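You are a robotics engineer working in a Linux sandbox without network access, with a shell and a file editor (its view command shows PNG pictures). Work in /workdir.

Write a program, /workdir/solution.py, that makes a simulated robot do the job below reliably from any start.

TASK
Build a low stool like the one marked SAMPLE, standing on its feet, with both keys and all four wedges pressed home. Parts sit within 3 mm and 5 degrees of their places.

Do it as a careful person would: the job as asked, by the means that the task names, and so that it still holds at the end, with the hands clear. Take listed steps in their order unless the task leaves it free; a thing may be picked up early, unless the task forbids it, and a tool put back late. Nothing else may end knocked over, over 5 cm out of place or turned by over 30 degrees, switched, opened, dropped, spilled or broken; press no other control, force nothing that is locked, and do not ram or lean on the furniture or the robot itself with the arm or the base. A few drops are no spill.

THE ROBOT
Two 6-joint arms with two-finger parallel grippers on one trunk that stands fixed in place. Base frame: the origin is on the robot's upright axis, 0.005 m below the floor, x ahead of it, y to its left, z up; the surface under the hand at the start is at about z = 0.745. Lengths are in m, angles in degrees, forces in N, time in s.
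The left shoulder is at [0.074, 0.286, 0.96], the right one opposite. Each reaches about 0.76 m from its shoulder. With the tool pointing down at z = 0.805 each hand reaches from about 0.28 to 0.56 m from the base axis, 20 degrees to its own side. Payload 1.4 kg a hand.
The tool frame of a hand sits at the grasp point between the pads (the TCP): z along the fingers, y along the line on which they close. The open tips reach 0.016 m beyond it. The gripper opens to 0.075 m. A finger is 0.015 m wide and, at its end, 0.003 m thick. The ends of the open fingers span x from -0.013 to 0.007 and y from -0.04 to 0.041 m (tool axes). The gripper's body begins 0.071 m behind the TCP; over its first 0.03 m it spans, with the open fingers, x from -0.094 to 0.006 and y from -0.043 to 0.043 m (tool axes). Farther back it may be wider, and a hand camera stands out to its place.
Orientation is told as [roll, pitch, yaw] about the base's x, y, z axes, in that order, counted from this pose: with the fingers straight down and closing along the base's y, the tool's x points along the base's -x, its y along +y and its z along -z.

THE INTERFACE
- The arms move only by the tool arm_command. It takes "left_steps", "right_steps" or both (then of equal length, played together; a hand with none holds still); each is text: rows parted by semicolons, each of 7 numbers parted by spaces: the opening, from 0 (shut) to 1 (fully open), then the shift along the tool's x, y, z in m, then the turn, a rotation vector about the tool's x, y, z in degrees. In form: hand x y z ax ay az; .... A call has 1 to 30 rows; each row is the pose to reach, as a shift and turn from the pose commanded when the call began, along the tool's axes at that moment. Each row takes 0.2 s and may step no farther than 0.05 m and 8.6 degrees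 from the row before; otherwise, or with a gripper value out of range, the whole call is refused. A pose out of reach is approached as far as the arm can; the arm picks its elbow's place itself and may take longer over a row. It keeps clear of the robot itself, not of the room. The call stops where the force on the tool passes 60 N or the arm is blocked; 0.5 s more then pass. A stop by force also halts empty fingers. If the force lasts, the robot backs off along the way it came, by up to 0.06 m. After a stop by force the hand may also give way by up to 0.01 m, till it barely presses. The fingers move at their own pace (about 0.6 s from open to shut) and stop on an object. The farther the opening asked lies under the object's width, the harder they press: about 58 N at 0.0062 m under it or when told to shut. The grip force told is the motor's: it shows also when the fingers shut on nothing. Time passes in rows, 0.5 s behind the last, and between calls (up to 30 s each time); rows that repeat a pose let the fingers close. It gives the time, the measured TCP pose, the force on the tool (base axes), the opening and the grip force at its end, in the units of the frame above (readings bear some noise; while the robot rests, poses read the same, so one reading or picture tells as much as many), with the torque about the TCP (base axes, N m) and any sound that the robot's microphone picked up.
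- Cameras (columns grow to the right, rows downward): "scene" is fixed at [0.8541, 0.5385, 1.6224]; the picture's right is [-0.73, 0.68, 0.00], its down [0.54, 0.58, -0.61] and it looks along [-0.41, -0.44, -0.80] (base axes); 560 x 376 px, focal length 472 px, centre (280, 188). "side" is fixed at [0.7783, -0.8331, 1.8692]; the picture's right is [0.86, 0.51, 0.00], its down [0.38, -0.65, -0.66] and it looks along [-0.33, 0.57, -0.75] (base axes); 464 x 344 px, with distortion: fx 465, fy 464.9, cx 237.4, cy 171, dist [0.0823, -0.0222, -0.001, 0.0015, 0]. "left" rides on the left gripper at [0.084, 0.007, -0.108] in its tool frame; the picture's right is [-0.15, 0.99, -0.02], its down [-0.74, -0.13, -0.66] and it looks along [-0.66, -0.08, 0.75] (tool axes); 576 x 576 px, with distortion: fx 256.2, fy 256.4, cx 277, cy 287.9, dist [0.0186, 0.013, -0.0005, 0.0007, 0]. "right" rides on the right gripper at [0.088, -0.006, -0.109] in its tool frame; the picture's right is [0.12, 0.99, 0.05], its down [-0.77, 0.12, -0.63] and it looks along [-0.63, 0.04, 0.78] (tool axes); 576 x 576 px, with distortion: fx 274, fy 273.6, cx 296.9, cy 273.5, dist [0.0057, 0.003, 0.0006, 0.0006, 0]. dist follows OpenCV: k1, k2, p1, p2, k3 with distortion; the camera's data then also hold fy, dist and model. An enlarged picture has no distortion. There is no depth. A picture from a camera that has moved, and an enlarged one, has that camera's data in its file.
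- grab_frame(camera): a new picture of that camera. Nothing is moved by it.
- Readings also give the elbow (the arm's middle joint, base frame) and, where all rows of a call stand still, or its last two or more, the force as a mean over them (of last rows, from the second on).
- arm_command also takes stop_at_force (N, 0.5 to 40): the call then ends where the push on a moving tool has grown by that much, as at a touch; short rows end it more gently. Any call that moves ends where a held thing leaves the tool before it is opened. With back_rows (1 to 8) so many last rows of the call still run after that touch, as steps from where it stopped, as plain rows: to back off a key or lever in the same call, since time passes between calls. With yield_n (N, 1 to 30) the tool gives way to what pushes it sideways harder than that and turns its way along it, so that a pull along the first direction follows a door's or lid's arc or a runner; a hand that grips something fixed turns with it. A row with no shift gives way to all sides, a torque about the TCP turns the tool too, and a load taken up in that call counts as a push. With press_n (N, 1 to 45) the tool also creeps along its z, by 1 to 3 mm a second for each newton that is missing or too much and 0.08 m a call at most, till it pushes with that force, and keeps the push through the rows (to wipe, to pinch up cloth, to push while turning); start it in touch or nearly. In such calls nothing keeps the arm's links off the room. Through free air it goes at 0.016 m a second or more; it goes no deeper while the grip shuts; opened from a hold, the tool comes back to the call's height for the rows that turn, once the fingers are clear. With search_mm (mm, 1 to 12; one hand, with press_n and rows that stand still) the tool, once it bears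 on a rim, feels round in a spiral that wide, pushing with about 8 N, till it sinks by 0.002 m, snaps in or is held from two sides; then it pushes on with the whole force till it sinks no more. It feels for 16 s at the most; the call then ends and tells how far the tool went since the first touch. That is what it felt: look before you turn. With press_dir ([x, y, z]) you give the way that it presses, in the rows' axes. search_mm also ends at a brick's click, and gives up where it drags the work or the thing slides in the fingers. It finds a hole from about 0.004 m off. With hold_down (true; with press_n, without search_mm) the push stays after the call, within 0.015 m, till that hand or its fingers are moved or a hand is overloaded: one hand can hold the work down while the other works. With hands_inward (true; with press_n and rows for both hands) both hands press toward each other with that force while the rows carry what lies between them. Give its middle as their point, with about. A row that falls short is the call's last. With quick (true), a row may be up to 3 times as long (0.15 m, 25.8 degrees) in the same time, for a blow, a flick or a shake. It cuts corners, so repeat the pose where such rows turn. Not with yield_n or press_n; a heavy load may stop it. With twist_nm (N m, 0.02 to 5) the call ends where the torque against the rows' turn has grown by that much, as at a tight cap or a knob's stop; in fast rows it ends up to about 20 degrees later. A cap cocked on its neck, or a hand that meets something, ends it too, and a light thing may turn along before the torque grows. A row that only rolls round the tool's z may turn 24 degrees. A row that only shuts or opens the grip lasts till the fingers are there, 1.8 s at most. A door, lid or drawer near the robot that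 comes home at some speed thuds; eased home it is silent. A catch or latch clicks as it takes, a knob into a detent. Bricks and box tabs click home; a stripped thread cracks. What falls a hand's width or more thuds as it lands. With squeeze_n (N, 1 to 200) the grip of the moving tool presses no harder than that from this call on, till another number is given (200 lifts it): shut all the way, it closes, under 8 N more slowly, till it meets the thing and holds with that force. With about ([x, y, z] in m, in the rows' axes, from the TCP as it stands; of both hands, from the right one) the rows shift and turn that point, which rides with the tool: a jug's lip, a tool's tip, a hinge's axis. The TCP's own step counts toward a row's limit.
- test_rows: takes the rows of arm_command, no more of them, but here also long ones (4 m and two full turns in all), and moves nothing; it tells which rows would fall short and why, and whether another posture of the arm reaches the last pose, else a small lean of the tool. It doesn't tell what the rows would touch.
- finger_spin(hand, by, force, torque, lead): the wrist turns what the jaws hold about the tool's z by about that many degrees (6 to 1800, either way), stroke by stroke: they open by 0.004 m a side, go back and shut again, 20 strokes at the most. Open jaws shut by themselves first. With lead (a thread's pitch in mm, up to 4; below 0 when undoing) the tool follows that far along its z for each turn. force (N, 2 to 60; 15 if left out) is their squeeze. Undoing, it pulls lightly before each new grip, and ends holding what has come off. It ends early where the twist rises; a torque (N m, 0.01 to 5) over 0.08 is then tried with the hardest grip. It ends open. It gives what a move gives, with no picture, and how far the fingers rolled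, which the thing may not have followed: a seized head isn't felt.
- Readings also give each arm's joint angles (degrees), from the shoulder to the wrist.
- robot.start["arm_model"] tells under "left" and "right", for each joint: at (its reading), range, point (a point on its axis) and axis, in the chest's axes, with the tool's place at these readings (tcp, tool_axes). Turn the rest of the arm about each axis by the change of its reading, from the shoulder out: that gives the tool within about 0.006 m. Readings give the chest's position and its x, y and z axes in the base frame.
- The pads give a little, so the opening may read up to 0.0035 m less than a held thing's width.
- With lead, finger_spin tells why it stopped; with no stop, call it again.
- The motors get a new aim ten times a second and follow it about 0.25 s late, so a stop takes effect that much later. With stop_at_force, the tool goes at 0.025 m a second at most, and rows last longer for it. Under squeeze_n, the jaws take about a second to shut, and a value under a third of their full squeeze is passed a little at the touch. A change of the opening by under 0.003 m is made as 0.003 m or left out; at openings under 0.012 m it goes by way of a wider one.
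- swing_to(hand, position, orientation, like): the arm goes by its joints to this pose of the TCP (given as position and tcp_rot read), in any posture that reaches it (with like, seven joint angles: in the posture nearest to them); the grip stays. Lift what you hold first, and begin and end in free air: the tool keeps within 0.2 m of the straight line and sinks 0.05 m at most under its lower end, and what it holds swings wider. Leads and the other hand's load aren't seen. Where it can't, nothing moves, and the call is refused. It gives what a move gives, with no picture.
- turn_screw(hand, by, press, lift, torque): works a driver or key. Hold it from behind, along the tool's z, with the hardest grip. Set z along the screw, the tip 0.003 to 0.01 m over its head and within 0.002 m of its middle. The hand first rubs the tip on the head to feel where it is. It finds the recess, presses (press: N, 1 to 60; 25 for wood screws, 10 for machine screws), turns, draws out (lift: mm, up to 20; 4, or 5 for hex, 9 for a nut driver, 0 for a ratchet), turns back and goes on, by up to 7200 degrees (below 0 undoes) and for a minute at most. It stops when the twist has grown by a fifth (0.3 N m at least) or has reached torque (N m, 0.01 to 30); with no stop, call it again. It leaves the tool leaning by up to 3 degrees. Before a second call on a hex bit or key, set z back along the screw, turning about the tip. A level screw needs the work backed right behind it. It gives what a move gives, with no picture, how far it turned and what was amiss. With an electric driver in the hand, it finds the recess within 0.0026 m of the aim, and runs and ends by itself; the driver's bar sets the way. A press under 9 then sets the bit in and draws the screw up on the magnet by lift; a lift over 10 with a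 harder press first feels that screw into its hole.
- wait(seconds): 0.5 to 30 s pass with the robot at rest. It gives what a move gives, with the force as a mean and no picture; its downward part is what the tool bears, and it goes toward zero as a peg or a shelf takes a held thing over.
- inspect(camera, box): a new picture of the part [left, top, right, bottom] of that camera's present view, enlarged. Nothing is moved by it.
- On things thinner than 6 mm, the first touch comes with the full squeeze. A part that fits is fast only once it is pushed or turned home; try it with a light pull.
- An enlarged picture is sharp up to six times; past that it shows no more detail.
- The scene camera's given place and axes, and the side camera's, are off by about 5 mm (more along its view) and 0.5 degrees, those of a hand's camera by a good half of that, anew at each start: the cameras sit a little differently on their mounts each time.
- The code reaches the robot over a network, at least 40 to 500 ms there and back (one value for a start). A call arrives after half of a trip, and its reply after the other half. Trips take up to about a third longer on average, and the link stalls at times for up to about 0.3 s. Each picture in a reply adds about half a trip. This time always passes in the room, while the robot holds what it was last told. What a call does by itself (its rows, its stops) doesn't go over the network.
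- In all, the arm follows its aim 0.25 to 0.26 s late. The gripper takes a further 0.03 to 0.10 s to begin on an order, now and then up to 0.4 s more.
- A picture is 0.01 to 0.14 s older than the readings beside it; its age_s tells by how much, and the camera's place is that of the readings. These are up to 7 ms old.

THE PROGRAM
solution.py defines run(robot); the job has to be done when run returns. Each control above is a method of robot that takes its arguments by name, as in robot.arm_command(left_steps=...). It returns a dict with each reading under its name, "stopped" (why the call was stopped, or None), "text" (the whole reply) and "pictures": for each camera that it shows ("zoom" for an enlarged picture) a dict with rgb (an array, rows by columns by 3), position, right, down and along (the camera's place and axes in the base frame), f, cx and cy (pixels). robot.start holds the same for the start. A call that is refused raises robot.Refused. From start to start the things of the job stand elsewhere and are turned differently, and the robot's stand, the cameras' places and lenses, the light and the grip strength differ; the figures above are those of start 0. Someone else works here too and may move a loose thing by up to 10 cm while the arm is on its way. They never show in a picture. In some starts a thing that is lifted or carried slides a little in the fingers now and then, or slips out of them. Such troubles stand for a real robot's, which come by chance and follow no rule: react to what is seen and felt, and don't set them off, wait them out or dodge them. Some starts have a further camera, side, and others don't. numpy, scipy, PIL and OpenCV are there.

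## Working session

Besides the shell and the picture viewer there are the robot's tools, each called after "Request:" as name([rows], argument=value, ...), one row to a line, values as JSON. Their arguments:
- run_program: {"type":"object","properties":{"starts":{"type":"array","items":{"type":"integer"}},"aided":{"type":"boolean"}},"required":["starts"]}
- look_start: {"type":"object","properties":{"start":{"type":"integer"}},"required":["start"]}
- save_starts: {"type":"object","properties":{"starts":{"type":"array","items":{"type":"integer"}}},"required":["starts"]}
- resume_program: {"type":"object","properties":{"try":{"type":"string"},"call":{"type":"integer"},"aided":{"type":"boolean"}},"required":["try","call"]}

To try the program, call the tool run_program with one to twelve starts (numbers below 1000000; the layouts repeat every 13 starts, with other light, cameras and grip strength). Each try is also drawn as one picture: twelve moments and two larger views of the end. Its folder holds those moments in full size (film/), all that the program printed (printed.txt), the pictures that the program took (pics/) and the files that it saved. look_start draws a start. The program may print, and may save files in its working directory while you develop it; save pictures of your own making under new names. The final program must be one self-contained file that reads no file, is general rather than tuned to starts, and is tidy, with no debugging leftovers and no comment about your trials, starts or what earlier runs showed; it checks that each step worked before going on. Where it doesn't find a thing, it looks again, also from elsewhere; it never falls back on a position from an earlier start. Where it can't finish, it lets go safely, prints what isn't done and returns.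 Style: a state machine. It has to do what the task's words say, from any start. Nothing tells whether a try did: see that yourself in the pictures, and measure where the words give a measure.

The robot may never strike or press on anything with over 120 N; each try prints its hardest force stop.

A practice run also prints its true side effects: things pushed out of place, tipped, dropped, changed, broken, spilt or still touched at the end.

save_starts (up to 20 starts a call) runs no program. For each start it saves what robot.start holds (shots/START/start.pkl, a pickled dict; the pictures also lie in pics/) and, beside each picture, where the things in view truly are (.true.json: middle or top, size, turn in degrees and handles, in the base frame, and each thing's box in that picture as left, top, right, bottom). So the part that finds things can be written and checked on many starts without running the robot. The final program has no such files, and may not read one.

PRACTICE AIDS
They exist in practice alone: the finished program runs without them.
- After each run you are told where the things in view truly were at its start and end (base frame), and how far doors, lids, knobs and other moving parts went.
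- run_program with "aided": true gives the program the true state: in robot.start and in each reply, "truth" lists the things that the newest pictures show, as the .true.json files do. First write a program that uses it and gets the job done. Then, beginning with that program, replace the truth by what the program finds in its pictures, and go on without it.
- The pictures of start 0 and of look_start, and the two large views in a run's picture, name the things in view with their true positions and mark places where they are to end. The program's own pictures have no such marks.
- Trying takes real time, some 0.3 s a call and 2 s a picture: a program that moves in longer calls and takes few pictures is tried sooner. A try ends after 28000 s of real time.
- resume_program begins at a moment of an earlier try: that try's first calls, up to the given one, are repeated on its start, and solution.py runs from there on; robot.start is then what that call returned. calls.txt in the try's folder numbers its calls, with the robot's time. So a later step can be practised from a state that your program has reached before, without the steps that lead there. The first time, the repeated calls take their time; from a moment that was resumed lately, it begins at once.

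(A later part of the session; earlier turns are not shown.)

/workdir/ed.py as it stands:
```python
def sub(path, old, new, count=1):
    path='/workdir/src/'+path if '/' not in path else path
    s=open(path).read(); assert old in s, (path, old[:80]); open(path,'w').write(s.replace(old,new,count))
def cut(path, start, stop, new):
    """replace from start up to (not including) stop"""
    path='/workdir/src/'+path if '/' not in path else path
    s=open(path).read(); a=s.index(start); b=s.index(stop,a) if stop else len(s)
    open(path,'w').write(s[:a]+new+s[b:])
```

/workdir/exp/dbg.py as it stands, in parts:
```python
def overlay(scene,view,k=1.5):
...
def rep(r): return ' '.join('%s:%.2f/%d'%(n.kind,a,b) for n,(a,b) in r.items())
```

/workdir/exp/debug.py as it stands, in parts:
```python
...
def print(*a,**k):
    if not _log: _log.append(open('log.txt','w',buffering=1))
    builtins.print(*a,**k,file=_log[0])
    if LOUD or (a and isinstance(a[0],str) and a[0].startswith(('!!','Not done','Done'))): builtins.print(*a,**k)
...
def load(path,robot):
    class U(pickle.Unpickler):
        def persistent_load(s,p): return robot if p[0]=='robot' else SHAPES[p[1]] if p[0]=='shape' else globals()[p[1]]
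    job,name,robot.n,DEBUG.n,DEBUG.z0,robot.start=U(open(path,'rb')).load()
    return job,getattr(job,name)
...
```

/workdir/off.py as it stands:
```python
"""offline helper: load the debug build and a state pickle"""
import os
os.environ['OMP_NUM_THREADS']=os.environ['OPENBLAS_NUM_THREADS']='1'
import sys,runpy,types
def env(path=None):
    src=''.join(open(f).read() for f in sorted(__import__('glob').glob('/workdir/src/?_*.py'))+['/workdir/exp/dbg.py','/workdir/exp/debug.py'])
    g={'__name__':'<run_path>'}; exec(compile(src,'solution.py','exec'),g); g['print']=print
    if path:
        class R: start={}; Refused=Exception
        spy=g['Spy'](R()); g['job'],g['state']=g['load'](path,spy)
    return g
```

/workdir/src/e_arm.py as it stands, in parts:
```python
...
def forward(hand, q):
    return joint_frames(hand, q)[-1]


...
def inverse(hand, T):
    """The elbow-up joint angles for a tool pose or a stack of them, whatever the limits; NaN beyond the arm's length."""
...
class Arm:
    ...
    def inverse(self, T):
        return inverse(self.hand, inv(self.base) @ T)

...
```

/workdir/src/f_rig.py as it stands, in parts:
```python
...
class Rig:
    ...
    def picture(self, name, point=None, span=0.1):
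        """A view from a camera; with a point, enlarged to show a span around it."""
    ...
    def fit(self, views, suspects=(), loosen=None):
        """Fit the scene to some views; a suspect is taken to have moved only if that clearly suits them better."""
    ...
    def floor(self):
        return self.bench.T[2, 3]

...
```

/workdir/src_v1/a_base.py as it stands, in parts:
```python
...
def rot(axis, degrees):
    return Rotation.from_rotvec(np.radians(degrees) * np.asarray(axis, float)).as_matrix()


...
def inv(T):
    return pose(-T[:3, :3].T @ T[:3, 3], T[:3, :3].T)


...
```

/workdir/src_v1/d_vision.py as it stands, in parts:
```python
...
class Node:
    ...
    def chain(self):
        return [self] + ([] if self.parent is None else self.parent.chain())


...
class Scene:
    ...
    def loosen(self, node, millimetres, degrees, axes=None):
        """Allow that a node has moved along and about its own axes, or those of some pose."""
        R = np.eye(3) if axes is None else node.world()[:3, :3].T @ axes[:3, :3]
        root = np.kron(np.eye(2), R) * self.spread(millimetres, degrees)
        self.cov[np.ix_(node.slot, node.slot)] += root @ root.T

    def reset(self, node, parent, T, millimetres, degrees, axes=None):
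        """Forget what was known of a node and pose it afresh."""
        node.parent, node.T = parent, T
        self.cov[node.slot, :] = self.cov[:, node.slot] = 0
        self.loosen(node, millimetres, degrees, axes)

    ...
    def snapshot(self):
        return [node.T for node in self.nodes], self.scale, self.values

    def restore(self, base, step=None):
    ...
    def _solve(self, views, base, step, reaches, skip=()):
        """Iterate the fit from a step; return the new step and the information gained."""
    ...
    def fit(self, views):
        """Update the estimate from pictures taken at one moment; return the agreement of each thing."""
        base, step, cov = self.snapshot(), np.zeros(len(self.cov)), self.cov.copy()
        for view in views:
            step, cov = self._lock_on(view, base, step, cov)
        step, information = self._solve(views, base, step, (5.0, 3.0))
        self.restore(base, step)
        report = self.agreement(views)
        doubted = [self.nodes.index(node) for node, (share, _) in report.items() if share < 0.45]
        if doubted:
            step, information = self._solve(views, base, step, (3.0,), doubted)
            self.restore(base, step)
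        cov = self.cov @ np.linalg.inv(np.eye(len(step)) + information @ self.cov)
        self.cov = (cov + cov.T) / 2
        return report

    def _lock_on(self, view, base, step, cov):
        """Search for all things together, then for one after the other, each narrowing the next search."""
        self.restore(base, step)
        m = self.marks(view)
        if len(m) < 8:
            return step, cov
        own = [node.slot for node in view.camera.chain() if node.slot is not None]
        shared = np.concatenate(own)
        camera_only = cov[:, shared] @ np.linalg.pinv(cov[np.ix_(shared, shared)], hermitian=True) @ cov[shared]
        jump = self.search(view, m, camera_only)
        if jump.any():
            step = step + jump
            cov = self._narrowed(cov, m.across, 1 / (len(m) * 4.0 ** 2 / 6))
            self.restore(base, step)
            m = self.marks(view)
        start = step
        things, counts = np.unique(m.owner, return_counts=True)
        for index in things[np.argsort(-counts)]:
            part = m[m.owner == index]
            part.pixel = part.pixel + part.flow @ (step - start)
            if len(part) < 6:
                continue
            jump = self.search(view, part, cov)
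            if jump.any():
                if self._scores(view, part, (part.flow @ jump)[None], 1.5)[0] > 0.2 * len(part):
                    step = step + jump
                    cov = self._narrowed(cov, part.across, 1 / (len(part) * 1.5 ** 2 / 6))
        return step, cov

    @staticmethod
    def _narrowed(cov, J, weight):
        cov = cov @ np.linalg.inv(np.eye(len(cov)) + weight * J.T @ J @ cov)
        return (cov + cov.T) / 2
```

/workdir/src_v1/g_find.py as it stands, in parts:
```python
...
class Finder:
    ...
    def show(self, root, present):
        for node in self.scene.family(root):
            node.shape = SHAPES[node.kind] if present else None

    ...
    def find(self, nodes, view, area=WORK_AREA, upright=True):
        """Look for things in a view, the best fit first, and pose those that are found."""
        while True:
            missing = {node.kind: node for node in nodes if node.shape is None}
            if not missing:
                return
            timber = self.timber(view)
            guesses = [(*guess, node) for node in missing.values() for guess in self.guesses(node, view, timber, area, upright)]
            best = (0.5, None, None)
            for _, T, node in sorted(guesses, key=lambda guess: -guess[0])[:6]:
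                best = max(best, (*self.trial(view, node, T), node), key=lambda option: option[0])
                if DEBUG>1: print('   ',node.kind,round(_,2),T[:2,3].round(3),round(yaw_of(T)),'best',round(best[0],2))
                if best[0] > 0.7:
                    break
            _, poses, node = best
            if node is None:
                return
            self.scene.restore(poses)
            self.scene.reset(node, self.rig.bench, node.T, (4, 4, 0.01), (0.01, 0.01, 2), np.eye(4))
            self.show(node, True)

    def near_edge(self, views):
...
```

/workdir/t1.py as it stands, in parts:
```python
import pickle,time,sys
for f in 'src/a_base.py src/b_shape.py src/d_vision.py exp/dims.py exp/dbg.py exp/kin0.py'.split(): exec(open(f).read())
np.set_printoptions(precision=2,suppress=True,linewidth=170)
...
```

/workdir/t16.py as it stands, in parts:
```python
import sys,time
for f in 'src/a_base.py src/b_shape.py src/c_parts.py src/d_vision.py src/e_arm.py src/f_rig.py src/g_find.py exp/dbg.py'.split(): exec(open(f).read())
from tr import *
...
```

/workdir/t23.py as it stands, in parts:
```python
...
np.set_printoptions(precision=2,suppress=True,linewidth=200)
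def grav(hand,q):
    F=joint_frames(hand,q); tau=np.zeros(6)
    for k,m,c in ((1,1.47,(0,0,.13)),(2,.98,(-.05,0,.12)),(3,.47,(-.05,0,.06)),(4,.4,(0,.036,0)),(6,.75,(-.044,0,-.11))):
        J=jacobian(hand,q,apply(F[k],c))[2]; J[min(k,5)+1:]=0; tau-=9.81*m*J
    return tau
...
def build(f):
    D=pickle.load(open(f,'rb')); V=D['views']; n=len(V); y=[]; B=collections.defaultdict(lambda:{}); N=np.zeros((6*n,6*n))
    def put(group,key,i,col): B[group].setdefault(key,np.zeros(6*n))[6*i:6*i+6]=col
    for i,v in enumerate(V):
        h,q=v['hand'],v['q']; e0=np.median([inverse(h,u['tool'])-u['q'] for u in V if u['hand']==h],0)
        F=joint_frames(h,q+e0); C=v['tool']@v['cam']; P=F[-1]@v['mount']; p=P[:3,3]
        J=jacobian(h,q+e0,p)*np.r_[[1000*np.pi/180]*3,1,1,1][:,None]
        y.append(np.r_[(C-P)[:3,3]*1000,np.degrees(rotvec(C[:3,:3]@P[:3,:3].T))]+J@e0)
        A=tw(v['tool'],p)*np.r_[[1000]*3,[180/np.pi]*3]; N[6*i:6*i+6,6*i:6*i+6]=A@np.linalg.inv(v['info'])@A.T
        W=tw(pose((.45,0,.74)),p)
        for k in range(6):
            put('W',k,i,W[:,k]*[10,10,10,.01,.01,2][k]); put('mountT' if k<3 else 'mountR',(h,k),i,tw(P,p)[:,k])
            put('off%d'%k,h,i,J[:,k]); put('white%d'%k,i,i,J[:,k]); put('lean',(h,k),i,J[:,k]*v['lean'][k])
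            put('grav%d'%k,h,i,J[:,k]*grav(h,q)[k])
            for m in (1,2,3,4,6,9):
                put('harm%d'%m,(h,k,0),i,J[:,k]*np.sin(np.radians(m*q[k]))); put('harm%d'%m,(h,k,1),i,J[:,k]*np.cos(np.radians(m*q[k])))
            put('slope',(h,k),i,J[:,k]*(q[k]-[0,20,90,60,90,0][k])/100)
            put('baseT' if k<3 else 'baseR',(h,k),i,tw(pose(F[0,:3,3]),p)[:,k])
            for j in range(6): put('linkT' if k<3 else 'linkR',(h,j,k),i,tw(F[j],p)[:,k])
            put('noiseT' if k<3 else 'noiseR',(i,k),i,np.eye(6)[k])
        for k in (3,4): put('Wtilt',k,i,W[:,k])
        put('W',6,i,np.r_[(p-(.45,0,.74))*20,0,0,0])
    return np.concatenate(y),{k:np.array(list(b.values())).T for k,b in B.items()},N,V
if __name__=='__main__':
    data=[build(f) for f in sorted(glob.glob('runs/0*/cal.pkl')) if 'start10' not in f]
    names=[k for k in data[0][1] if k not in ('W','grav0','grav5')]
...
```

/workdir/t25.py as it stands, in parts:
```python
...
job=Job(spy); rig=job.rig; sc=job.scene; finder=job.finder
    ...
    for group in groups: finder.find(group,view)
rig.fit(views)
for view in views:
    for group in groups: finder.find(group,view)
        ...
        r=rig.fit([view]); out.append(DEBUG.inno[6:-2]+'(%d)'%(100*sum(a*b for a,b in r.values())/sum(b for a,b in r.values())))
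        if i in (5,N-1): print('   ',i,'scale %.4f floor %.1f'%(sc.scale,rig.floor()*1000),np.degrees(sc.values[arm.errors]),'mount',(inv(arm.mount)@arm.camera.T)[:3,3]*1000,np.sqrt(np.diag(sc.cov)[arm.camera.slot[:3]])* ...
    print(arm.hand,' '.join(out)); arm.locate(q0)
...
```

```bash
cd /workdir && python3 - <<'E'
from ed import *
sub('g_find.py','''            self.scene.reset(node, self.rig.bench, node.T, (4, 4, 0.01), (0.01, 0.01, 2), np.eye(4))
            self.show(node, True)
''','''            self.scene.reset(node, self.rig.bench, node.T, (80, 80, 0.01), (0.01, 0.01, 20), np.eye(4))
            self.show(node, True)
            self.scene.measure(view, node)
            self.scene.loosen(node, (1.5, 1.5, 0), (0, 0, 1), np.eye(4))
''')
sub('d_vision.py','''        cov = self.cov @ np.linalg.inv(np.eye(len(step)) + information @ self.cov)
        self.cov = (cov + cov.T) / 2
        return report
''','''        self.cov = self._narrowed(self.cov, information)
        return report

    def measure(self, view, root):
        """Update the estimate from one thing alone that already lies on its picture."""
        base, skip = self.snapshot(), [index for index, node in enumerate(self.nodes) if root not in node.chain()]
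        step, information = self._solve([view], base, np.zeros(len(self.cov)), (3.0,), skip)
        self.restore(base, step)
        self.cov = self._narrowed(self.cov, information)
''')
sub('d_vision.py','self._narrowed(cov, m.across, 1 / (len(m) * 4.0 ** 2 / 6))','self._narrowed(cov, m.across.T @ m.across / (len(m) * 4.0 ** 2 / 6))')
sub('d_vision.py','self._narrowed(cov, part.across, 1 / (len(part) * 1.5 ** 2 / 6))','self._narrowed(cov, part.across.T @ part.across / (len(part) * 1.5 ** 2 / 6))')
sub('d_vision.py','''    def _narrowed(cov, J, weight):
        cov = cov @ np.linalg.inv(np.eye(len(cov)) + weight * J.T @ J @ cov)''','''    def _narrowed(cov, information):
        cov = cov @ np.linalg.inv(np.eye(len(cov)) + information @ cov)''')
E
(for d in 036_start10 036_start12 036_start5; do python3 t25.py $d 12; done > o1.txt 2>&1 &  for d in 037_start11 037_start0 037_start9; do python3 t25.py $d 12; done > o2.txt 2>&1; wait); cat o1.txt o2.txt | grep -v "^    5"
```

```text
    11 scale 0.9613 floor 748.0 [-0.5  1.3 -2.2  6.7 -0.6  2.9] mount [-0.9 -2.   3. ] [0.8 0.2 0.3] base [-0.5  5.9 -1.4  0.4 -0.7  0. ]
left 5/5.5(91) 6/5.7(92) 4/2.0(87) 42/9.9(84) 12/2.5(88) 24/9.8(89) 8/2.4(92) 4/3.0(97) 8/0.8(94) 4/2.3(90) 1/0.9(93) 2/2.4(93)
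    11 scale 0.9584 floor 749.0 [ 1.1  1.  -1.6  2.6  1.4  0.7] mount [-0.3 -0.6  5.4] [0.7 0.3 0.2] base [-5.6 -7.1  1.3  0.  -0.8  0. ]
right 5/7.3(91) 1/2.5(92) 2/3.1(87) 0/0.8(90) 2/2.7(92) 5/1.3(87) 2/1.7(84) 9/5.3(89) 0/0.3(89) 1/0.5(87) 2/2.3(88) 2/1.1(83)
runs/036_start10 true scale 0.9393 floor 749 err [-9.8  1.5  0.4] [3.4 6.2 0.7]
    11 scale 0.9710 floor 730.2 [-0.4  0.5  0.6 -0.2 -2.2  0.9] mount [-1.3 -0.  -6. ] [0.8 0.3 0.3] base [-0.9  4.5 -0.3  0.1 -1.4  0. ]
left 1/4.0(85) 1/2.4(90) 1/1.9(89) 3/3.1(91) 1/0.8(90) 0/0.4(91) 2/0.4(93) 1/0.8(90) 1/0.8(87) 4/1.0(87) 0/0.4(88) 2/0.6(88)
    11 scale 0.9703 floor 731.0 [-1.   0.2 -0.   2.7 -2.1  2.5] mount [ 2.2 -0.6 -2.5] [0.8 0.3 0.3] base [ 2.3 -0.  -0.5 -0.3 -0.5 -0. ]
right 1/1.8(92) 2/3.5(93) 1/1.1(90) 1/1.5(92) 3/0.2(92) 0/0.5(81) 0/1.1(90) 1/1.2(89) 1/0.9(91) 0/0.3(89) 0/0.5(88) 0/0.6(90)
runs/036_start12 true scale 0.9679 floor 730 err [-7.9  1.2  0.6] [1.7 0.5 0.3]
    11 scale 0.9417 floor 736.9 [ 0.1  0.  -0.1 -1.5  0.3  0.3] mount [-3.4 -0.5 -2.8] [0.8 0.4 0.3] base [-4.   1.9 -0.1 -0.1 -0.7 -0. ]
left 0/2.1(94) 2/1.3(94) 4/4.3(93) 1/0.4(93) 1/0.9(89) 1/0.8(92) 4/1.7(93) 0/0.7(91) 1/1.7(94) 1/1.0(91) 1/1.2(92) 0/0.3(95)
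    11 scale 0.9417 floor 736.9 [-0.5  0.5  0.3  1.9 -1.  -5.3] mount [-0.1 -1.   2. ] [0.8 0.3 0.2] base [ 8.2  4.2 -0.7 -0.1 -1.  -0. ]
right 4/6.3(93) 2/2.8(90) 2/1.7(94) 1/1.1(90) 0/0.7(90) 1/1.6(92) 0/0.7(92) 1/0.7(93) 1/1.2(96) 1/1.3(96) 1/1.6(89) 1/1.0(95)
runs/036_start5 true scale 0.9429 floor 736 err [-1.7  0.4  0.6] [0.6 0.4 0.2]
    11 scale 0.9652 floor 746.8 [-0.4  0.6 -0.3  1.9 -2.  -0.5] mount [-2.8 -0.4 -3.5] [0.8 0.3 0.2] base [ 1.3 -1.3 -0.6  0.1 -0.9  0. ]
left 2/6.6(93) 2/1.5(93) 0/0.7(95) 1/0.7(94) 1/2.1(94) 2/1.0(93) 2/1.9(95) 0/0.7(93) 0/0.4(98) 1/0.5(90) 1/0.7(89) 1/1.8(96)
    11 scale 0.9658 floor 746.5 [0.4 0.1 0.3 0.6 0.4 1.9] mount [-0.6  2.1 -0.8] [0.7 0.2 0.2] base [-0.5 -3.9  0.5  0.1 -0.9  0. ]
right 2/5.0(89) 1/3.8(94) 3/1.5(93) 1/0.6(88) 1/0.2(92) 0/0.7(81) 1/0.5(93) 0/0.5(90) 1/1.1(87) 1/1.3(92) 2/0.7(93) 2/0.2(89)
runs/037_start11 true scale 0.9679 floor 745 err [-5.3 -1.2  1.6] [0.3 0.3 0.3]
    11 scale 0.9887 floor 746.1 [-0.3  0.3  0.4  0.5 -1.2  0.5] mount [-0.2  2.2  1.7] [0.7 0.3 0.3] base [ 1.7 -1.  -0.3  0.1 -1.1  0. ]
left 2/8.2(87) 1/2.4(89) 1/1.1(88) 0/0.6(89) 0/1.4(86) 0/0.6(89) 1/1.2(88) 1/0.4(88) 0/0.3(91) 2/0.7(89) 1/1.4(88) 0/0.3(81)
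    11 scale 0.9882 floor 745.9 [-0.5  0.6  0.1 -0.8 -2.2 -3.1] mount [-2.1  1.5 -0.8] [0.8 0.3 0.3] base [-3.5 -3.3  0.6 -0.2 -1.2 -0. ]
right 1/3.2(90) 1/1.8(90) 2/2.4(89) 1/1.1(92) 0/0.2(92) 1/0.7(96) 1/0.4(96) 1/0.7(95) 0/0.3(96) 0/0.4(94) 1/0.6(94) 3/1.1(89)
runs/037_start0 true scale 0.9893 floor 745 err [-1.2 -2.7  0.9] [0.4 0.3 0.3]
    11 scale 0.9399 floor 736.4 [ 0.1  0.6 -0.3  0.9  0.5  2. ] mount [-3.3 -2.2  5.1] [0.8 0.3 0.2] base [ 1.4 -3.1 -0.2 -0.  -1.1 -0. ]
left 2/4.7(93) 1/2.2(92) 1/0.6(89) 0/0.5(92) 0/0.4(93) 1/2.1(94) 2/1.4(96) 0/0.1(91) 1/0.6(96) 0/0.5(95) 0/0.1(93) 0/0.4(95)
    11 scale 0.9401 floor 735.7 [ 0.6 -0.1 -0.1 -3.   0.3 -0.1] mount [-1.5  3.4  2.4] [0.7 0.3 0.3] base [-7.8 -4.6  0.9  0.2 -0.5 -0. ]
right 10/13.3(82) 3/4.5(84) 1/1.1(86) 1/0.6(86) 1/0.5(85) 2/0.3(79) 0/0.6(79) 1/1.4(83) 1/0.3(86) 1/1.1(85) 0/0.4(87) 0/0.4(86)
runs/037_start9 true scale 0.9393 floor 735 err [ 3.7 -0.9  1. ] [1.3 0.5 0.3]
```

```bash
cd /workdir && python3 - <<'E'
s=open('t25.py').read()
s=s.replace("rig.fit(views)\n","print('found',sc.scale,np.sqrt(sc.cov[0,0])); print(rep(rig.fit(views))); print('fit',sc.scale,np.sqrt(sc.cov[0,0]),rig.floor()); ims=[overlay(sc,views[0],1)]\n")
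s=s.replace("        if i in (5,N-1)","        if len(sys.argv)>3: print(i,'%.4f %.4f'%(sc.scale,np.sqrt(sc.cov[0,0])),rep(r)); ims.append(overlay(sc,view,1))\n        if i in (5,N-1)")
s+="if len(sys.argv)>3: show(ims[:6],cols=3); print([(p.kind,e) for p,e in zip(job.parts,E)][:7])\n"
open('t25.py','w').write(s)
E
python3 t25.py 036_start10 6 v | cut -c1-230
```

```text
found 0.9679177991950203 0.008979746045696018
sample:0.88/204 end rack:0.94/30 key rack:0.98/64 board:0.82/142 board:0.97/81 stretcher:0.96/109 foot:0.88/69 foot:0.89/123 end:0.88/75 end:0.89/76 key:0.83/10 key:0.98/19 wedge:0.83/8 wedge:0.82/8 wedge:0.90/9 wedge:0.72/11
fit 0.948136488318906 0.0038961239545484885 0.7470231914953571
0 0.9483 0.0033 sample:0.88/163 end rack:0.91/1 key rack:1.00/6 board:0.99/44 stretcher:0.98/56 foot:0.93/49 end:0.68/12 end:0.93/28 key:0.69/4 key:0.95/3
1 0.9556 0.0026 sample:0.84/95 end rack:0.96/8 key rack:0.93/14 board:0.99/119 board:0.91/87 stretcher:0.96/24 foot:0.92/61 foot:0.95/46 end:0.92/13 end:0.85/18 key:0.98/7 key:1.00/5 wedge:0.83/5 wedge:0.97/4 wedge:1.00/4 wedge:1.
2 0.9600 0.0022 sample:0.79/168 end rack:1.00/1 key rack:1.00/8 board:0.97/118 board:0.80/36 stretcher:0.96/37 foot:0.98/40 end:0.80/10 end:0.83/15 key:1.00/4 key:1.00/1 wedge:1.00/0 wedge:1.00/0
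3 0.9624 0.0018 sample:0.88/127 end rack:0.88/2 key rack:0.98/20 board:0.61/113 stretcher:0.98/45 foot:0.97/67 end:0.93/2 end:0.90/4 key:0.98/9 key:1.00/9 wedge:0.77/5 wedge:0.65/4 wedge:0.89/3 wedge:1.00/4
4 0.9676 0.0011 sample:0.78/27 board:0.82/140 board:0.94/74 stretcher:0.94/92 foot:0.56/7 foot:0.95/99
5 0.9642 0.0010 sample:0.85/10 end rack:0.94/14 key rack:0.97/24 board:0.87/36 board:0.00/3 stretcher:0.76/17 foot:0.95/46 end:0.94/40 wedge:0.77/6
    5 scale 0.9642 floor 746.9 [-0.6  1.3 -2.7  7.2 -0.6  3. ] mount [-0.2 -3.2  2.8] [0.9 0.6 0.6] base [ 2.8  7.1 -1.5  0.5 -0.6  0. ]
left 5/5.5(91) 6/5.7(92) 4/2.0(87) 42/9.9(84) 12/2.5(88) 24/9.8(89)
0 0.9640 0.0010 sample:0.93/13 end rack:0.93/14 key rack:0.90/25 board:0.60/10 foot:0.93/51 end:0.96/24 end:0.93/26 key:1.00/7 key:0.93/7 wedge:1.00/7 wedge:0.97/5 wedge:0.97/5 wedge:0.00/1
1 0.9639 0.0010 sample:0.88/39 end rack:0.91/13 key rack:0.88/19 foot:0.93/51 end:0.94/6 end:1.00/8 key:1.00/7 key:0.93/7 wedge:1.00/7 wedge:1.00/5 wedge:0.94/5
2 0.9637 0.0010 sample:0.73/6 end rack:0.92/22 key rack:0.84/41 board:0.90/24 board:0.84/24 stretcher:0.90/12 foot:0.68/4 foot:0.94/24 end:0.85/75 end:0.80/38 key:1.00/15 key:0.99/20 wedge:0.76/6 wedge:0.92/8 wedge:0.91/11 wedge:0
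3 0.9636 0.0009 sample:0.83/9 end rack:0.70/27 key rack:0.95/46 board:0.92/31 board:0.92/22 stretcher:0.90/53 foot:1.00/1 foot:0.93/35 end:0.94/28 end:0.87/89 key:0.97/15 key:0.95/21 wedge:1.00/8 wedge:0.92/9 wedge:0.86/7
4 0.9628 0.0009 key rack:0.81/24 board:0.96/34 board:0.94/33 foot:0.93/16 key:0.86/1 key:0.90/3 wedge:0.88/4 wedge:0.95/7 wedge:0.97/5 wedge:1.00/5
5 0.9614 0.0009 sample:0.74/12 end rack:0.75/1 key rack:0.86/14 board:1.00/8 key:0.80/3 wedge:1.00/5 wedge:1.00/5
    5 scale 0.9614 floor 745.8 [ 0.9  1.3 -0.3  1.1  1.3  0.6] mount [-1.2  1.2  3.8] [0.7 0.6 0.5] base [-3.8 -6.6  3.   0.  -1.   0. ]
right 5/7.3(91) 1/2.3(92) 1/2.4(87) 1/0.9(89) 2/2.7(92) 5/1.3(87)
runs/036_start10 true scale 0.9393 floor 749 err [-6.4  1.4 -2.7] [3.  7.  0.7]
[('board', array([-11. ,   7.7,  -3.5])), ('board', array([-9.9, 13.6, -3.5])), ('stretcher', array([-2.3,  2.7, -3. ])), ('foot', array([-11.6,  17.3,  -2.7])), ('foot', array([-7.4,  3.8, -2.7])), ('end', array([-2. , -2.1, -1.1
```

View /workdir/m.png

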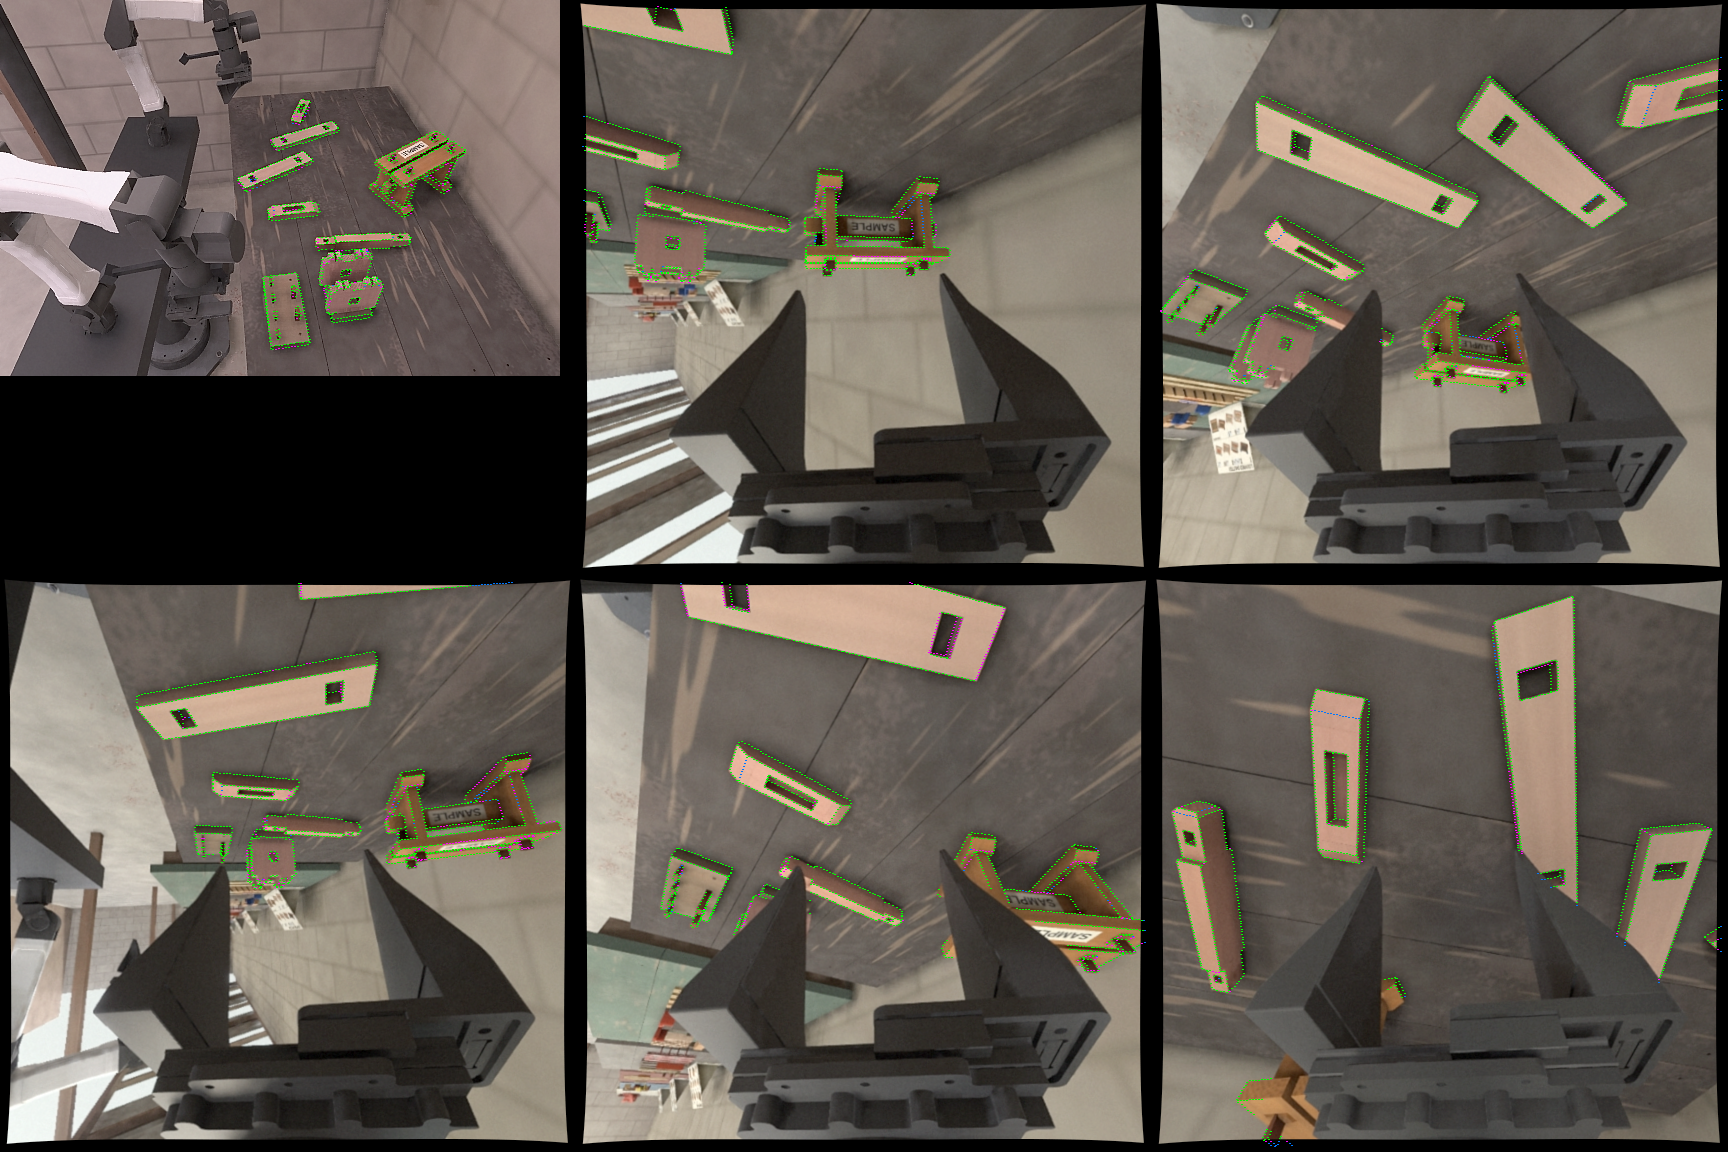

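```bash
cd /workdir && cat > t26.py <<'E'
from t23 import *
from scipy.optimize import least_squares
D=pickle.load(open('runs/036_start10/cal.pkl','rb'))
V=[v for v in D['views'] if v['hand']=='left']
for v in sorted(V,key=lambda v:v['q'][2])[::2]:
    e=inverse('left',v['tool'])-v['q']; print(v['q'].round(),e,v['lean'],(v['q']-v['aim']).round(1))
E
python3 t26.py; sed "s/if 'start10' not in f/if 'start10' in f/" t23.py > t27.py; python3 t27.py | head -1
```

```text
[ 13.  44.  39.  80.  84. -30.] [-1.24 -0.72  0.71  6.49 -0.01  2.8 ] [ 1.  1. -1.  1.  1.  1.] [-0.  -0.3 -0.  -0.3 -0.5 -0.6]
[-24.  43.  50.  54.  47. -52.] [-1.75  0.99 -2.27  8.08 -0.18  2.24] [-1.  1. -1. -1. -1.  1.] [ 0.1 -0.1 -0.1  0.4  0.6 -0.5]
[ 43.  48.  60.  30. 114.  26.] [-1.16  1.18 -2.29  7.45 -0.41  1.94] [ 1.  1. -1.  1.  1.  1.] [-0.  -0.2 -0.  -0.4 -0.5 -0.5]
[ -6.  41.  70.  57.  83. -45.] [-1.31  0.95 -2.44  7.54  0.04  2.54] [-1.  1. -1. -1. -1.  1.] [ 0.1 -0.3  0.1  0.4  0.5 -0.5]
[ -4.  36.  72.  66.  91. -62.] [-1.13  1.27 -3.04  7.37 -0.24  2.71] [ 1.  1. -1.  1.  1. -1.] [-0.  -0.4  0.3 -0.5 -0.5  0.5]
[ 13.  27.  85.  56.  72. -77.] [-1.3   1.07 -2.54  7.31  0.07  2.18] [-1.  1. -1.  1.  1. -1.] [ 0.1 -0.4  0.3 -0.6 -0.5  0.6]
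[-27.  10.  92.  70.  48. -88.] [-1.    1.82 -3.18  7.13 -0.19  2.6 ] [-1.  1. -1.  1. -1. -1.] [ 0.1 -0.4  0.2 -0.6  0.5  0.6]
[-12.   4.  94.  58.  79. -36.] [-1.25  1.87 -3.03  7.12 -0.23  2.48] [ 1. -1.  1.  1.  1.  1.] [ 0.1  0.1 -0.  -0.5 -0.4 -0.4]
[ 53.  26.  98.  49. 104.  88.] [-1.9   0.72 -1.33  6.99 -0.25  1.51] [ 1. -1.  1. -1.  1.  1.] [-0.1  0.2 -0.1  0.4 -0.6 -0.5]
[-12.   8. 100.  50.  72. -53.] [-0.9   1.42 -2.78  7.17 -0.03  2.63] [-1.  1. -1. -1. -1. -1.] [ 0.1 -0.2  0.1  0.4  0.5  0.5]
[ -8.   6. 107.  63.  73.  81.] [-1.47  2.11 -3.16  7.16 -0.24  1.85] [-1. -1. -1.  1. -1.  1.] [ 0.   0.3 -0.  -0.4  0.5 -0.6]
[ 20.  19. 111.  21.  69. -43.] [-1.68  0.58 -1.67  7.57 -0.03  1.87] [ 1. -1.  1. -1. -1. -1.] [0.  0.1 0.1 0.3 0.6 0.6]
[ 44.  14. 114.   7. 117.  28.] [-1.38  0.32 -0.73  6.55 -0.74  1.87] [-1. -1.  1. -1.  1. -1.] [ 0.1  0.2  0.1  0.3 -0.4  0.7]
[-33.  12. 127.  35.  51. -93.] [-0.67  0.55 -1.8   6.63 -0.23  3.06] [-1.  1. -1.  1. -1. -1.] [ 0.  -0.2  0.1 -0.5  0.5  0.6]
[-21.   4. 133.  10.  66. -41.] [-0.74  0.83 -1.88  7.04 -0.04  2.72] [-1. -1.  1. -1. -1.  1.] [ 0.1  0.1 -0.   0.5  0.4 -0.6]Traceback (most recent call last):
  File "/workdir/t27.py", line 36, in <module>
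    data=[build(f) for f in sorted(glob.glob('runs/0*/cal.pkl')) if 'start10' in f]
          ~~~~~^^^
  File "/workdir/t27.py", line 18, in build
    J=jacobian(h,q+e0,p)*np.r_[[1000*np.pi/180]*3,1,1,1][:,None]
      ~~~~~~~~^^^^^^^^^^
  File "solution.py", line 757, in jacobian
    swing = np.arctan2(wy, wx)
                     ~^^^^^^^^
IndexError: invalid index to scalar variable.
```

```bash
cd /workdir && sed -i "s/^def grav(hand,q):/_j=jacobian\ndef jacobian(h,q,p): return _j(h,joint_frames(h,q),p)\ndef grav(hand,q):/" t23.py; sed "s/if 'start10' not in f/if 'start10' in f/; s/V=D\['views'\]/V=[v for v in D['views'] if v['hand']==sys.argv[1]]/; s/<=12/<=18/" t23.py > t27.py; python3 t27.py left; python3 t27.py right | head -1
```

```text
-25.690120637946748 {'mountT': 0.004, 'off0': 0.769, 'white0': 0.167, 'lean': 0.051, 'harm1': 0.002, 'harm2': 0.087, 'harm3': 0.002, 'harm4': 0.002, 'harm6': 0.002, 'harm9': 0.016, 'slope': 0.002, 'baseT': 0.006, 'linkT': 1.284, 'noiseT': 1.404, 'off1': 0.002, 'white1': 0.002, 'grav1': 0.063, 'off2': 0.002, 'white2': 0.002, 'grav2': 0.142, 'mountR': 0.002, 'off3': 6.334, 'white3': 0.08, 'grav3': 0.703, 'baseR': 0.408, 'linkR': 0.116, 'noiseR': 0.002, 'off4': 0.663, 'white4': 0.042, 'grav4': 1.383, 'off5': 2.802, 'white5': 0.035, 'Wtilt': 0.002, 'N': 0.002}
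chi 0.9808091574743039
   off0 [-0.44]   lean [-0.04 -0.04  0.01 -0.03 -0.08 -0.05]   harm2 [ 0.01 -0.07 -0.    0.03  0.04  0.12  0.02 -0.13  0.06 -0.02 -0.05  0.08]   linkT [ 0.27  0.7  -0.57  0.02  0.02 -0.81  0.12  0.12  0.12  0.12 -1.47 -1.47  0.04 -1.59  1.13  0.9  -0.79 -0.25]   grav1 [0.06]   grav2 [-0.13]   off3 [6.33]   grav3 [0.69]   baseR [ 0.17 -0.55  0.12]   linkR [ 0.04 -0.12 -0.1   0.02  0.02  0.01  0.02  0.02 -0.01  0.    0.    0.    0.01  0.02  0.22  0.05 -0.01  0.12]   off4 [-0.64]   grav4 [1.26]   off5 [2.8]
-182.4401158743336 {'mountT': 4.339, 'off0': 0.003, 'white0': 0.101, 'lean': 0.049, 'harm1': 0.002, 'harm2': 0.002, 'harm3': 0.002, 'harm4': 0.011, 'harm6': 0.015, 'harm9': 0.002, 'slope': 0.002, 'baseT': 0.017, 'linkT': 0.168, 'noiseT': 0.193, 'off1': 0.147, 'white1': 0.002, 'grav1': 0.04, 'off2': 0.002, 'white2': 0.002, 'grav2': 0.067, 'mountR': 0.092, 'off3': 1.675, 'white3': 0.051, 'grav3': 0.407, 'baseR': 0.553, 'linkR': 0.011, 'noiseR': 0.002, 'off4': 1.343, 'white4': 0.041, 'grav4': 0.983, 'off5': 0.716, 'white5': 0.002, 'Wtilt': 0.002, 'N': 0.714}
```

```bash
cd /workdir && cat > t26.py <<'E'
from t23 import *
H={'mountT': 2.6, 'off0': 1.2, 'white0': 0.1,'white3':.05, 'lean': 0.06,'baseT': 3,  'noiseT': 2, 'off1': .4, 'grav1': 0.05, 'off2': .3, 'grav2': 0.03, 'mountR': 0.3, 'off3': 5, 'grav3': 0.6, 'baseR': 0.3,  'noiseR': 0.03, 'off4': 1.5, 'grav4': 1.3, 'off5': 2.7, 'Wtilt': 0.5}
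y,B,N,V=build('runs/036_start10/cal.pkl')
B['noiseT'][:,90:]*=.1
S=sum(B[k]@B[k].T*v*v for k,v in H.items())+B['W']@B['W'].T+N; a=np.linalg.solve(S,y)
r=(4*B['noiseT'].T@a).reshape(-1,3)
print({k:v*v*B[k].T@a for k,v in H.items() if B[k].shape[1]<7},B['W'].T@a)
for i,v in enumerate(V[:30]):
    T=forward('left',v['q']); print(i+1,r[i].round(1),'tool',(r[i]@T[:3,:3]).round(1),'rad',(r[i]@rot(Z,-v['q'][0])).round(1),v['q'].round(),(T[:3,3]*1000).round())
E
python3 t26.py
```

```text
{'mountT': array([-0.28,  0.19,  4.82,  0.59,  1.62,  7.27]), 'off0': array([-0.87,  1.35]), 'baseT': array([ 1.63,  2.  , -2.3 , -1.07, -1.99,  2.56]), 'off1': array([-0.25,  0.09]), 'grav1': array([0.06, 0.04]), 'off2': array([-0.25,  0.06]), 'grav2': array([-0.04,  0.05]), 'mountR': array([ 0.13, -0.02, -0.04,  0.11,  0.05,  0.03]), 'off3': array([6.45, 1.76]), 'grav3': array([0.44, 0.38]), 'baseR': array([ 0.25, -0.04,  0.05, -0.01, -0.2 ,  0.08]), 'off4': array([-0.5 ,  1.33]), 'grav4': array([1.53, 1.05]), 'off5': array([2.78, 0.71]), 'Wtilt': array([-0.04, -0.57])} [ 0.62  0.01  0.29 -0.   -0.02 -0.09  0.19]
1 [-5.3  0.6 -1.6] tool [ 3.8 -3.  -2.7] rad [-4.6  2.7 -1.6] [-24.  43.  50.  54.  47. -52.] [ 594.  435. 1008.]
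2 [ 3.6  0.9 -0.6] tool [-2.2  2.3  2. ] rad [ 3.7  0.2 -0.6] [-12.   4.  94.  58.  79. -36.] [ 410.  365. 1013.]
3 [ 3.1  0.8 -0.2] tool [-0.1  3.   0.9] rad [ 3.1 -0.7 -0.2] [-27.  10.  92.  70.  48. -88.] [ 408.  390. 1003.]
4 [-7.7 -1.4 -1. ] tool [ 4.6 -6.4 -0.9] rad [-7.2 -3.1 -1. ] [ 13.  44.  39.  80.  84. -30.] [523. 196. 998.]
5 [-4.9 -0.6 -0.2] tool [4.8 1.3 0.2] rad [-4.7 -1.6 -0.2] [12. 48. 56. 75. 86. 34.] [482. 175. 899.]
6 [2.3 1.  0. ] tool [-2.4 -0.5  0.6] rad [0.6 2.4 0. ] [ 53.  26.  98.  49. 104.  88.] [297. -20. 863.]
7 [ 0.6  1.  -0.3] tool [-0.1  1.   0.6] rad [-0.2  1.1 -0.3] [ 44.  14. 114.   7. 117.  28.] [427.  31. 921.]
8 [ 3.2  0.7 -0.8] tool [-1.  -3.   0.9] rad [ 3.2  0.2 -0.8] [ -8.   6. 107.  63.  73.  81.] [374. 254. 961.]
9 [ 2.5 -0.2  0.1] tool [-1.8  1.5  1. ] rad [ 2.4 -0.7  0.1] [-12.   8. 100.  50.  72. -53.] [426. 359. 961.]
10 [ 1.1  0.9 -0.6] tool [0.7 1.4 0.4] rad [ 0.9  1.2 -0.6] [ 13. -11. 134.  16.  62. -37.] [371. 171. 934.]
11 [ 2.6 -0.3  0.2] tool [-1.1  2.4  0.2] rad [2.5 0.9 0.2] [ 27.  -1. 107.  64.  86. -46.] [321. 189. 972.]
12 [-2.6 -0.2  0.1] tool [ 1.8 -1.8 -0.7] rad [-2.6  0.1  0.1] [ -6.  41.  70.  57.  83. -45.] [522. 359. 886.]
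13 [ 0.7 -2.   0.3] tool [-0.9 -1.9 -0.1] rad [-0.2 -2.1  0.3] [-25.  23. 112.  23.  82. -28.] [414. 466. 833.]
14 [-0.4 -1.   0.5] tool [-0.6 -0.8 -0.5] rad [-0.5 -0.9  0.5] [ -4.  36.  72.  66.  91. -62.] [484. 374. 914.]
15 [ 2.  -0.3 -0. ] tool [-0.4  1.9  0.4] rad [ 1.8 -0.9 -0. ] [ -18.   27.   89.   60.   76. -103.] [453. 425. 894.]
16 [ 0.2 -1.  -0.1] tool [-0.5 -0.8  0.4] rad [-0.2 -1.  -0.1] [-21.   4. 133.  10.  66. -41.] [401. 386. 864.]
17 [ 0.  -1.9  0.4] tool [-1.7 -0.9  0.6] rad [-1.  -1.6  0.4] [-33.  12. 127.  35.  51. -93.] [356. 406. 843.]
18 [-4.4  0.1  0.2] tool [ 1.6 -3.6 -1.8] rad [-4.4 -0.2  0.2] [  4.  46.  68.  42.  68. -53.] [588. 234. 864.]
19 [ 2.  -0.4 -0.7] tool [-1.6 -0.5  1.4] rad [ 2.  -0.5 -0.7] [ -1.  -9. 129.  38.  91.   0.] [330. 305. 911.]
20 [ 1.5 -1.   0.4] tool [-1.3 -1.2  0.1] rad [ 1.3 -1.2  0.4] [-8. 26. 93. 41. 91.  1.] [477. 360. 891.]
21 [0.5 0.8 0.3] tool [ 0.3  0.8 -0.5] rad [0.2 0.9 0.3] [ 20.  19. 111.  21.  69. -43.] [445. 129. 874.]
22 [1.6 0.6 0.5] tool [ 0.5  1.6 -0.5] rad [1.4 0.9 0.5] [ 13.  27.  85.  56.  72. -77.] [475. 190. 915.]
23 [ 1.8  0.5 -0.6] tool [-0.6  0.9  1.6] rad [ 1.5  1.  -0.6] [18. 15. 97. 21. 93.  1.] [523. 155. 988.]
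24 [1.8 0.6 0.7] tool [-1.7  0.9  0.7] rad [0.9 1.7 0.7] [ 43.  48.  60.  30. 114.  26.] [527. -71. 917.]
25 [-7.3 -0.4 -0.4] tool [-0.2  7.3 -0.3] rad [-7.  -2.2 -0.4] [ 14.  54.  50.  73.  95. 109.] [553. 146. 878.]
26 [1.5 0.2 0. ] tool [-1.3 -0.7  0.6] rad [1.2 1.  0. ] [ 32.  14. 111.  42. 109.  66.] [372. 122. 884.]
27 [-2.2 -0.8  0.8] tool [ 1.5 -1.5 -1.3] rad [-2.2 -0.8  0.8] [ -0.  42.  75.  48.  87. -21.] [528. 308. 857.]
28 [-0.5  1.7  0.7] tool [ 0.5  0.8 -1.7] rad [-1.1  1.4  0.7] [ 19.  35. 100.  -4.  70. -23.] [554.  83. 859.]
29 [ 0.9  1.6 -0. ] tool [-0.8  1.6  0.4] rad [-0.2  1.8 -0. ] [ 37.  10. 121.  24. 105.  35.] [358.  98. 871.]
30 [2.7 0.4 0.9] tool [-1.6 -2.4 -0.5] rad [2.  1.9 0.9] [ 34.  39.  71.  65.  99. 100.] [434.  27. 889.]
```

```bash
cd /workdir && python3 - <<'E'
import json,glob,collections
for d in ('036_start10','036_start12','037_start9'):
  for h in ('left','right'):
    j=json.load(open('runs/%s/pics/000_%s.json'%(d,h))); print(d,h,{k:j[k] for k in j if k in('f','fy','cx','cy','dist','model')})
print(collections.Counter(json.load(open(f)).get('model') for f in glob.glob('shots/*/pics/*.json') if 'true' not in f))
E
cat >> t26.py <<'E'
print()
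for i in np.argsort(r[:30,0])[::2]: v=V[i]; print(i+1,r[i].round(1),((v['tool']@v['cam'])[:3,3]*1000).round(),v['F'],np.sqrt(np.diag(N)[6*i:6*i+3]))
E
python3 t26.py | tail -15; sed -n '5,9p' runs/036_start10/readings.txt
```

```text
036_start10 left {'f': 265.6, 'cx': 289.6, 'cy': 284.8, 'fy': 266.0, 'dist': [0.0588, -0.0217, 0.0019, 0.0004, 0], 'model': 'radial'}
036_start10 right {'f': 255.0, 'cx': 294.5, 'cy': 283.4, 'fy': 255.0, 'dist': [0.0015, 0.0126, 0.0007, 0.0012, 0], 'model': 'radial'}
036_start12 left {'f': 253.3, 'cx': 295.4, 'cy': 293.2, 'fy': 253.5, 'dist': [0.0124, 0.0114, 0.0007, -0.0021, 0], 'model': 'radial'}
036_start12 right {'f': 281.7, 'cx': 272.4, 'cy': 283.1, 'fy': 281.7, 'dist': [0.0598, -0.0099, -0.0001, -0.0014, 0], 'model': 'radial'}
037_start9 left {'f': 250.2, 'cx': 300.1, 'cy': 289.2, 'fy': 250.3, 'dist': [0.0254, -0.0087, -0.0006, 0.0001, 0], 'model': 'radial'}
037_start9 right {'f': 255.2, 'cx': 287.9, 'cy': 291.8, 'fy': 254.8, 'dist': [0.0284, 0.0067, -0.001, 0.0003, 0], 'model': 'radial'}
Counter({'radial': 99, None: 33})
4 [-7.7 -1.4 -1. ] [ 425.  287. 1077.] [-5.66  0.84 -2.38] [0.15 0.12 0.15]
1 [-5.3  0.6 -1.6] [ 474.  530. 1001.] [-5.1  -2.76 -1.87] [0.18 0.14 0.29]
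18 [-4.4  0.1  0.2] [509. 354. 911.] [-5.6  -0.32 -0.23] [0.08 0.06 0.15]
27 [-2.2 -0.8  0.8] [415. 358. 944.] [-5.27  0.02 -0.32] [0.08 0.07 0.08]
14 [-0.4 -1.   0.5] [ 425.  453. 1020.] [-3.68 -0.52 -0.17] [0.1  0.15 0.11]
16 [ 0.2 -1.  -0.1] [274. 444. 893.] [ 2.9   0.76 -0.57] [0.1  0.08 0.08]
7 [ 0.6  1.  -0.3] [290.  70. 917.] [ 1.9  -2.27 -0.37] [0.08 0.11 0.19]
29 [ 0.9  1.6 -0. ] [230. 126. 926.] [ 2.42 -1.57 -0.9 ] [0.06 0.09 0.12]
20 [ 1.5 -1.   0.4] [355. 351. 968.] [-2.95 -0.74 -0.55] [0.1  0.11 0.13]
22 [1.6 0.6 0.5] [465. 315. 984.] [-4.3   0.5  -0.86] [0.23 0.11 0.18]
24 [1.8 0.6 0.7] [394. -24. 924.] [-4.71  3.9  -1.42] [0.05 0.09 0.1 ]
19 [ 2.  -0.4 -0.7] [205. 313. 984.] [ 2.2  -0.36  0.76] [0.11 0.15 0.15]
9 [ 2.5 -0.2  0.1] [ 327.  443. 1020.] [-2.83 -1.41 -1.27] [0.12 0.11 0.12]
30 [2.7 0.4 0.9] [378. -40. 975.] [-3.95  2.14 -0.28] [0.1  0.09 0.1 ]
8 [ 3.2  0.7 -0.8] [ 352.  209. 1085.] [ 0.96  0.75 -1.29] [0.48 0.32 0.2 ]
9 arm_command rows [('l', 11)] l p[ 594.2  435.3 1007.5] F[-5.1 -2.8 -1.9] w75.0 g0
11 arm_command rows [('l', 8)] l p[ 409.5  364.9 1012.9] F[2.5 1.1 1.1] w75.0 g0
13 arm_command rows [('l', 9)] l p[ 408.4  390.3 1002.4] F[-1.9 -1.8 -0.8] w75.0 g0
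15 arm_command rows [('l', 10)] l p[523.1 195.9 997.8] F[-5.7  0.8 -2.4] w75.0 g0
17 arm_command rows [('l', 12)] l p[481.4 174.8 899.2] F[-2.   0.1  1.1] w75.0 g0
```

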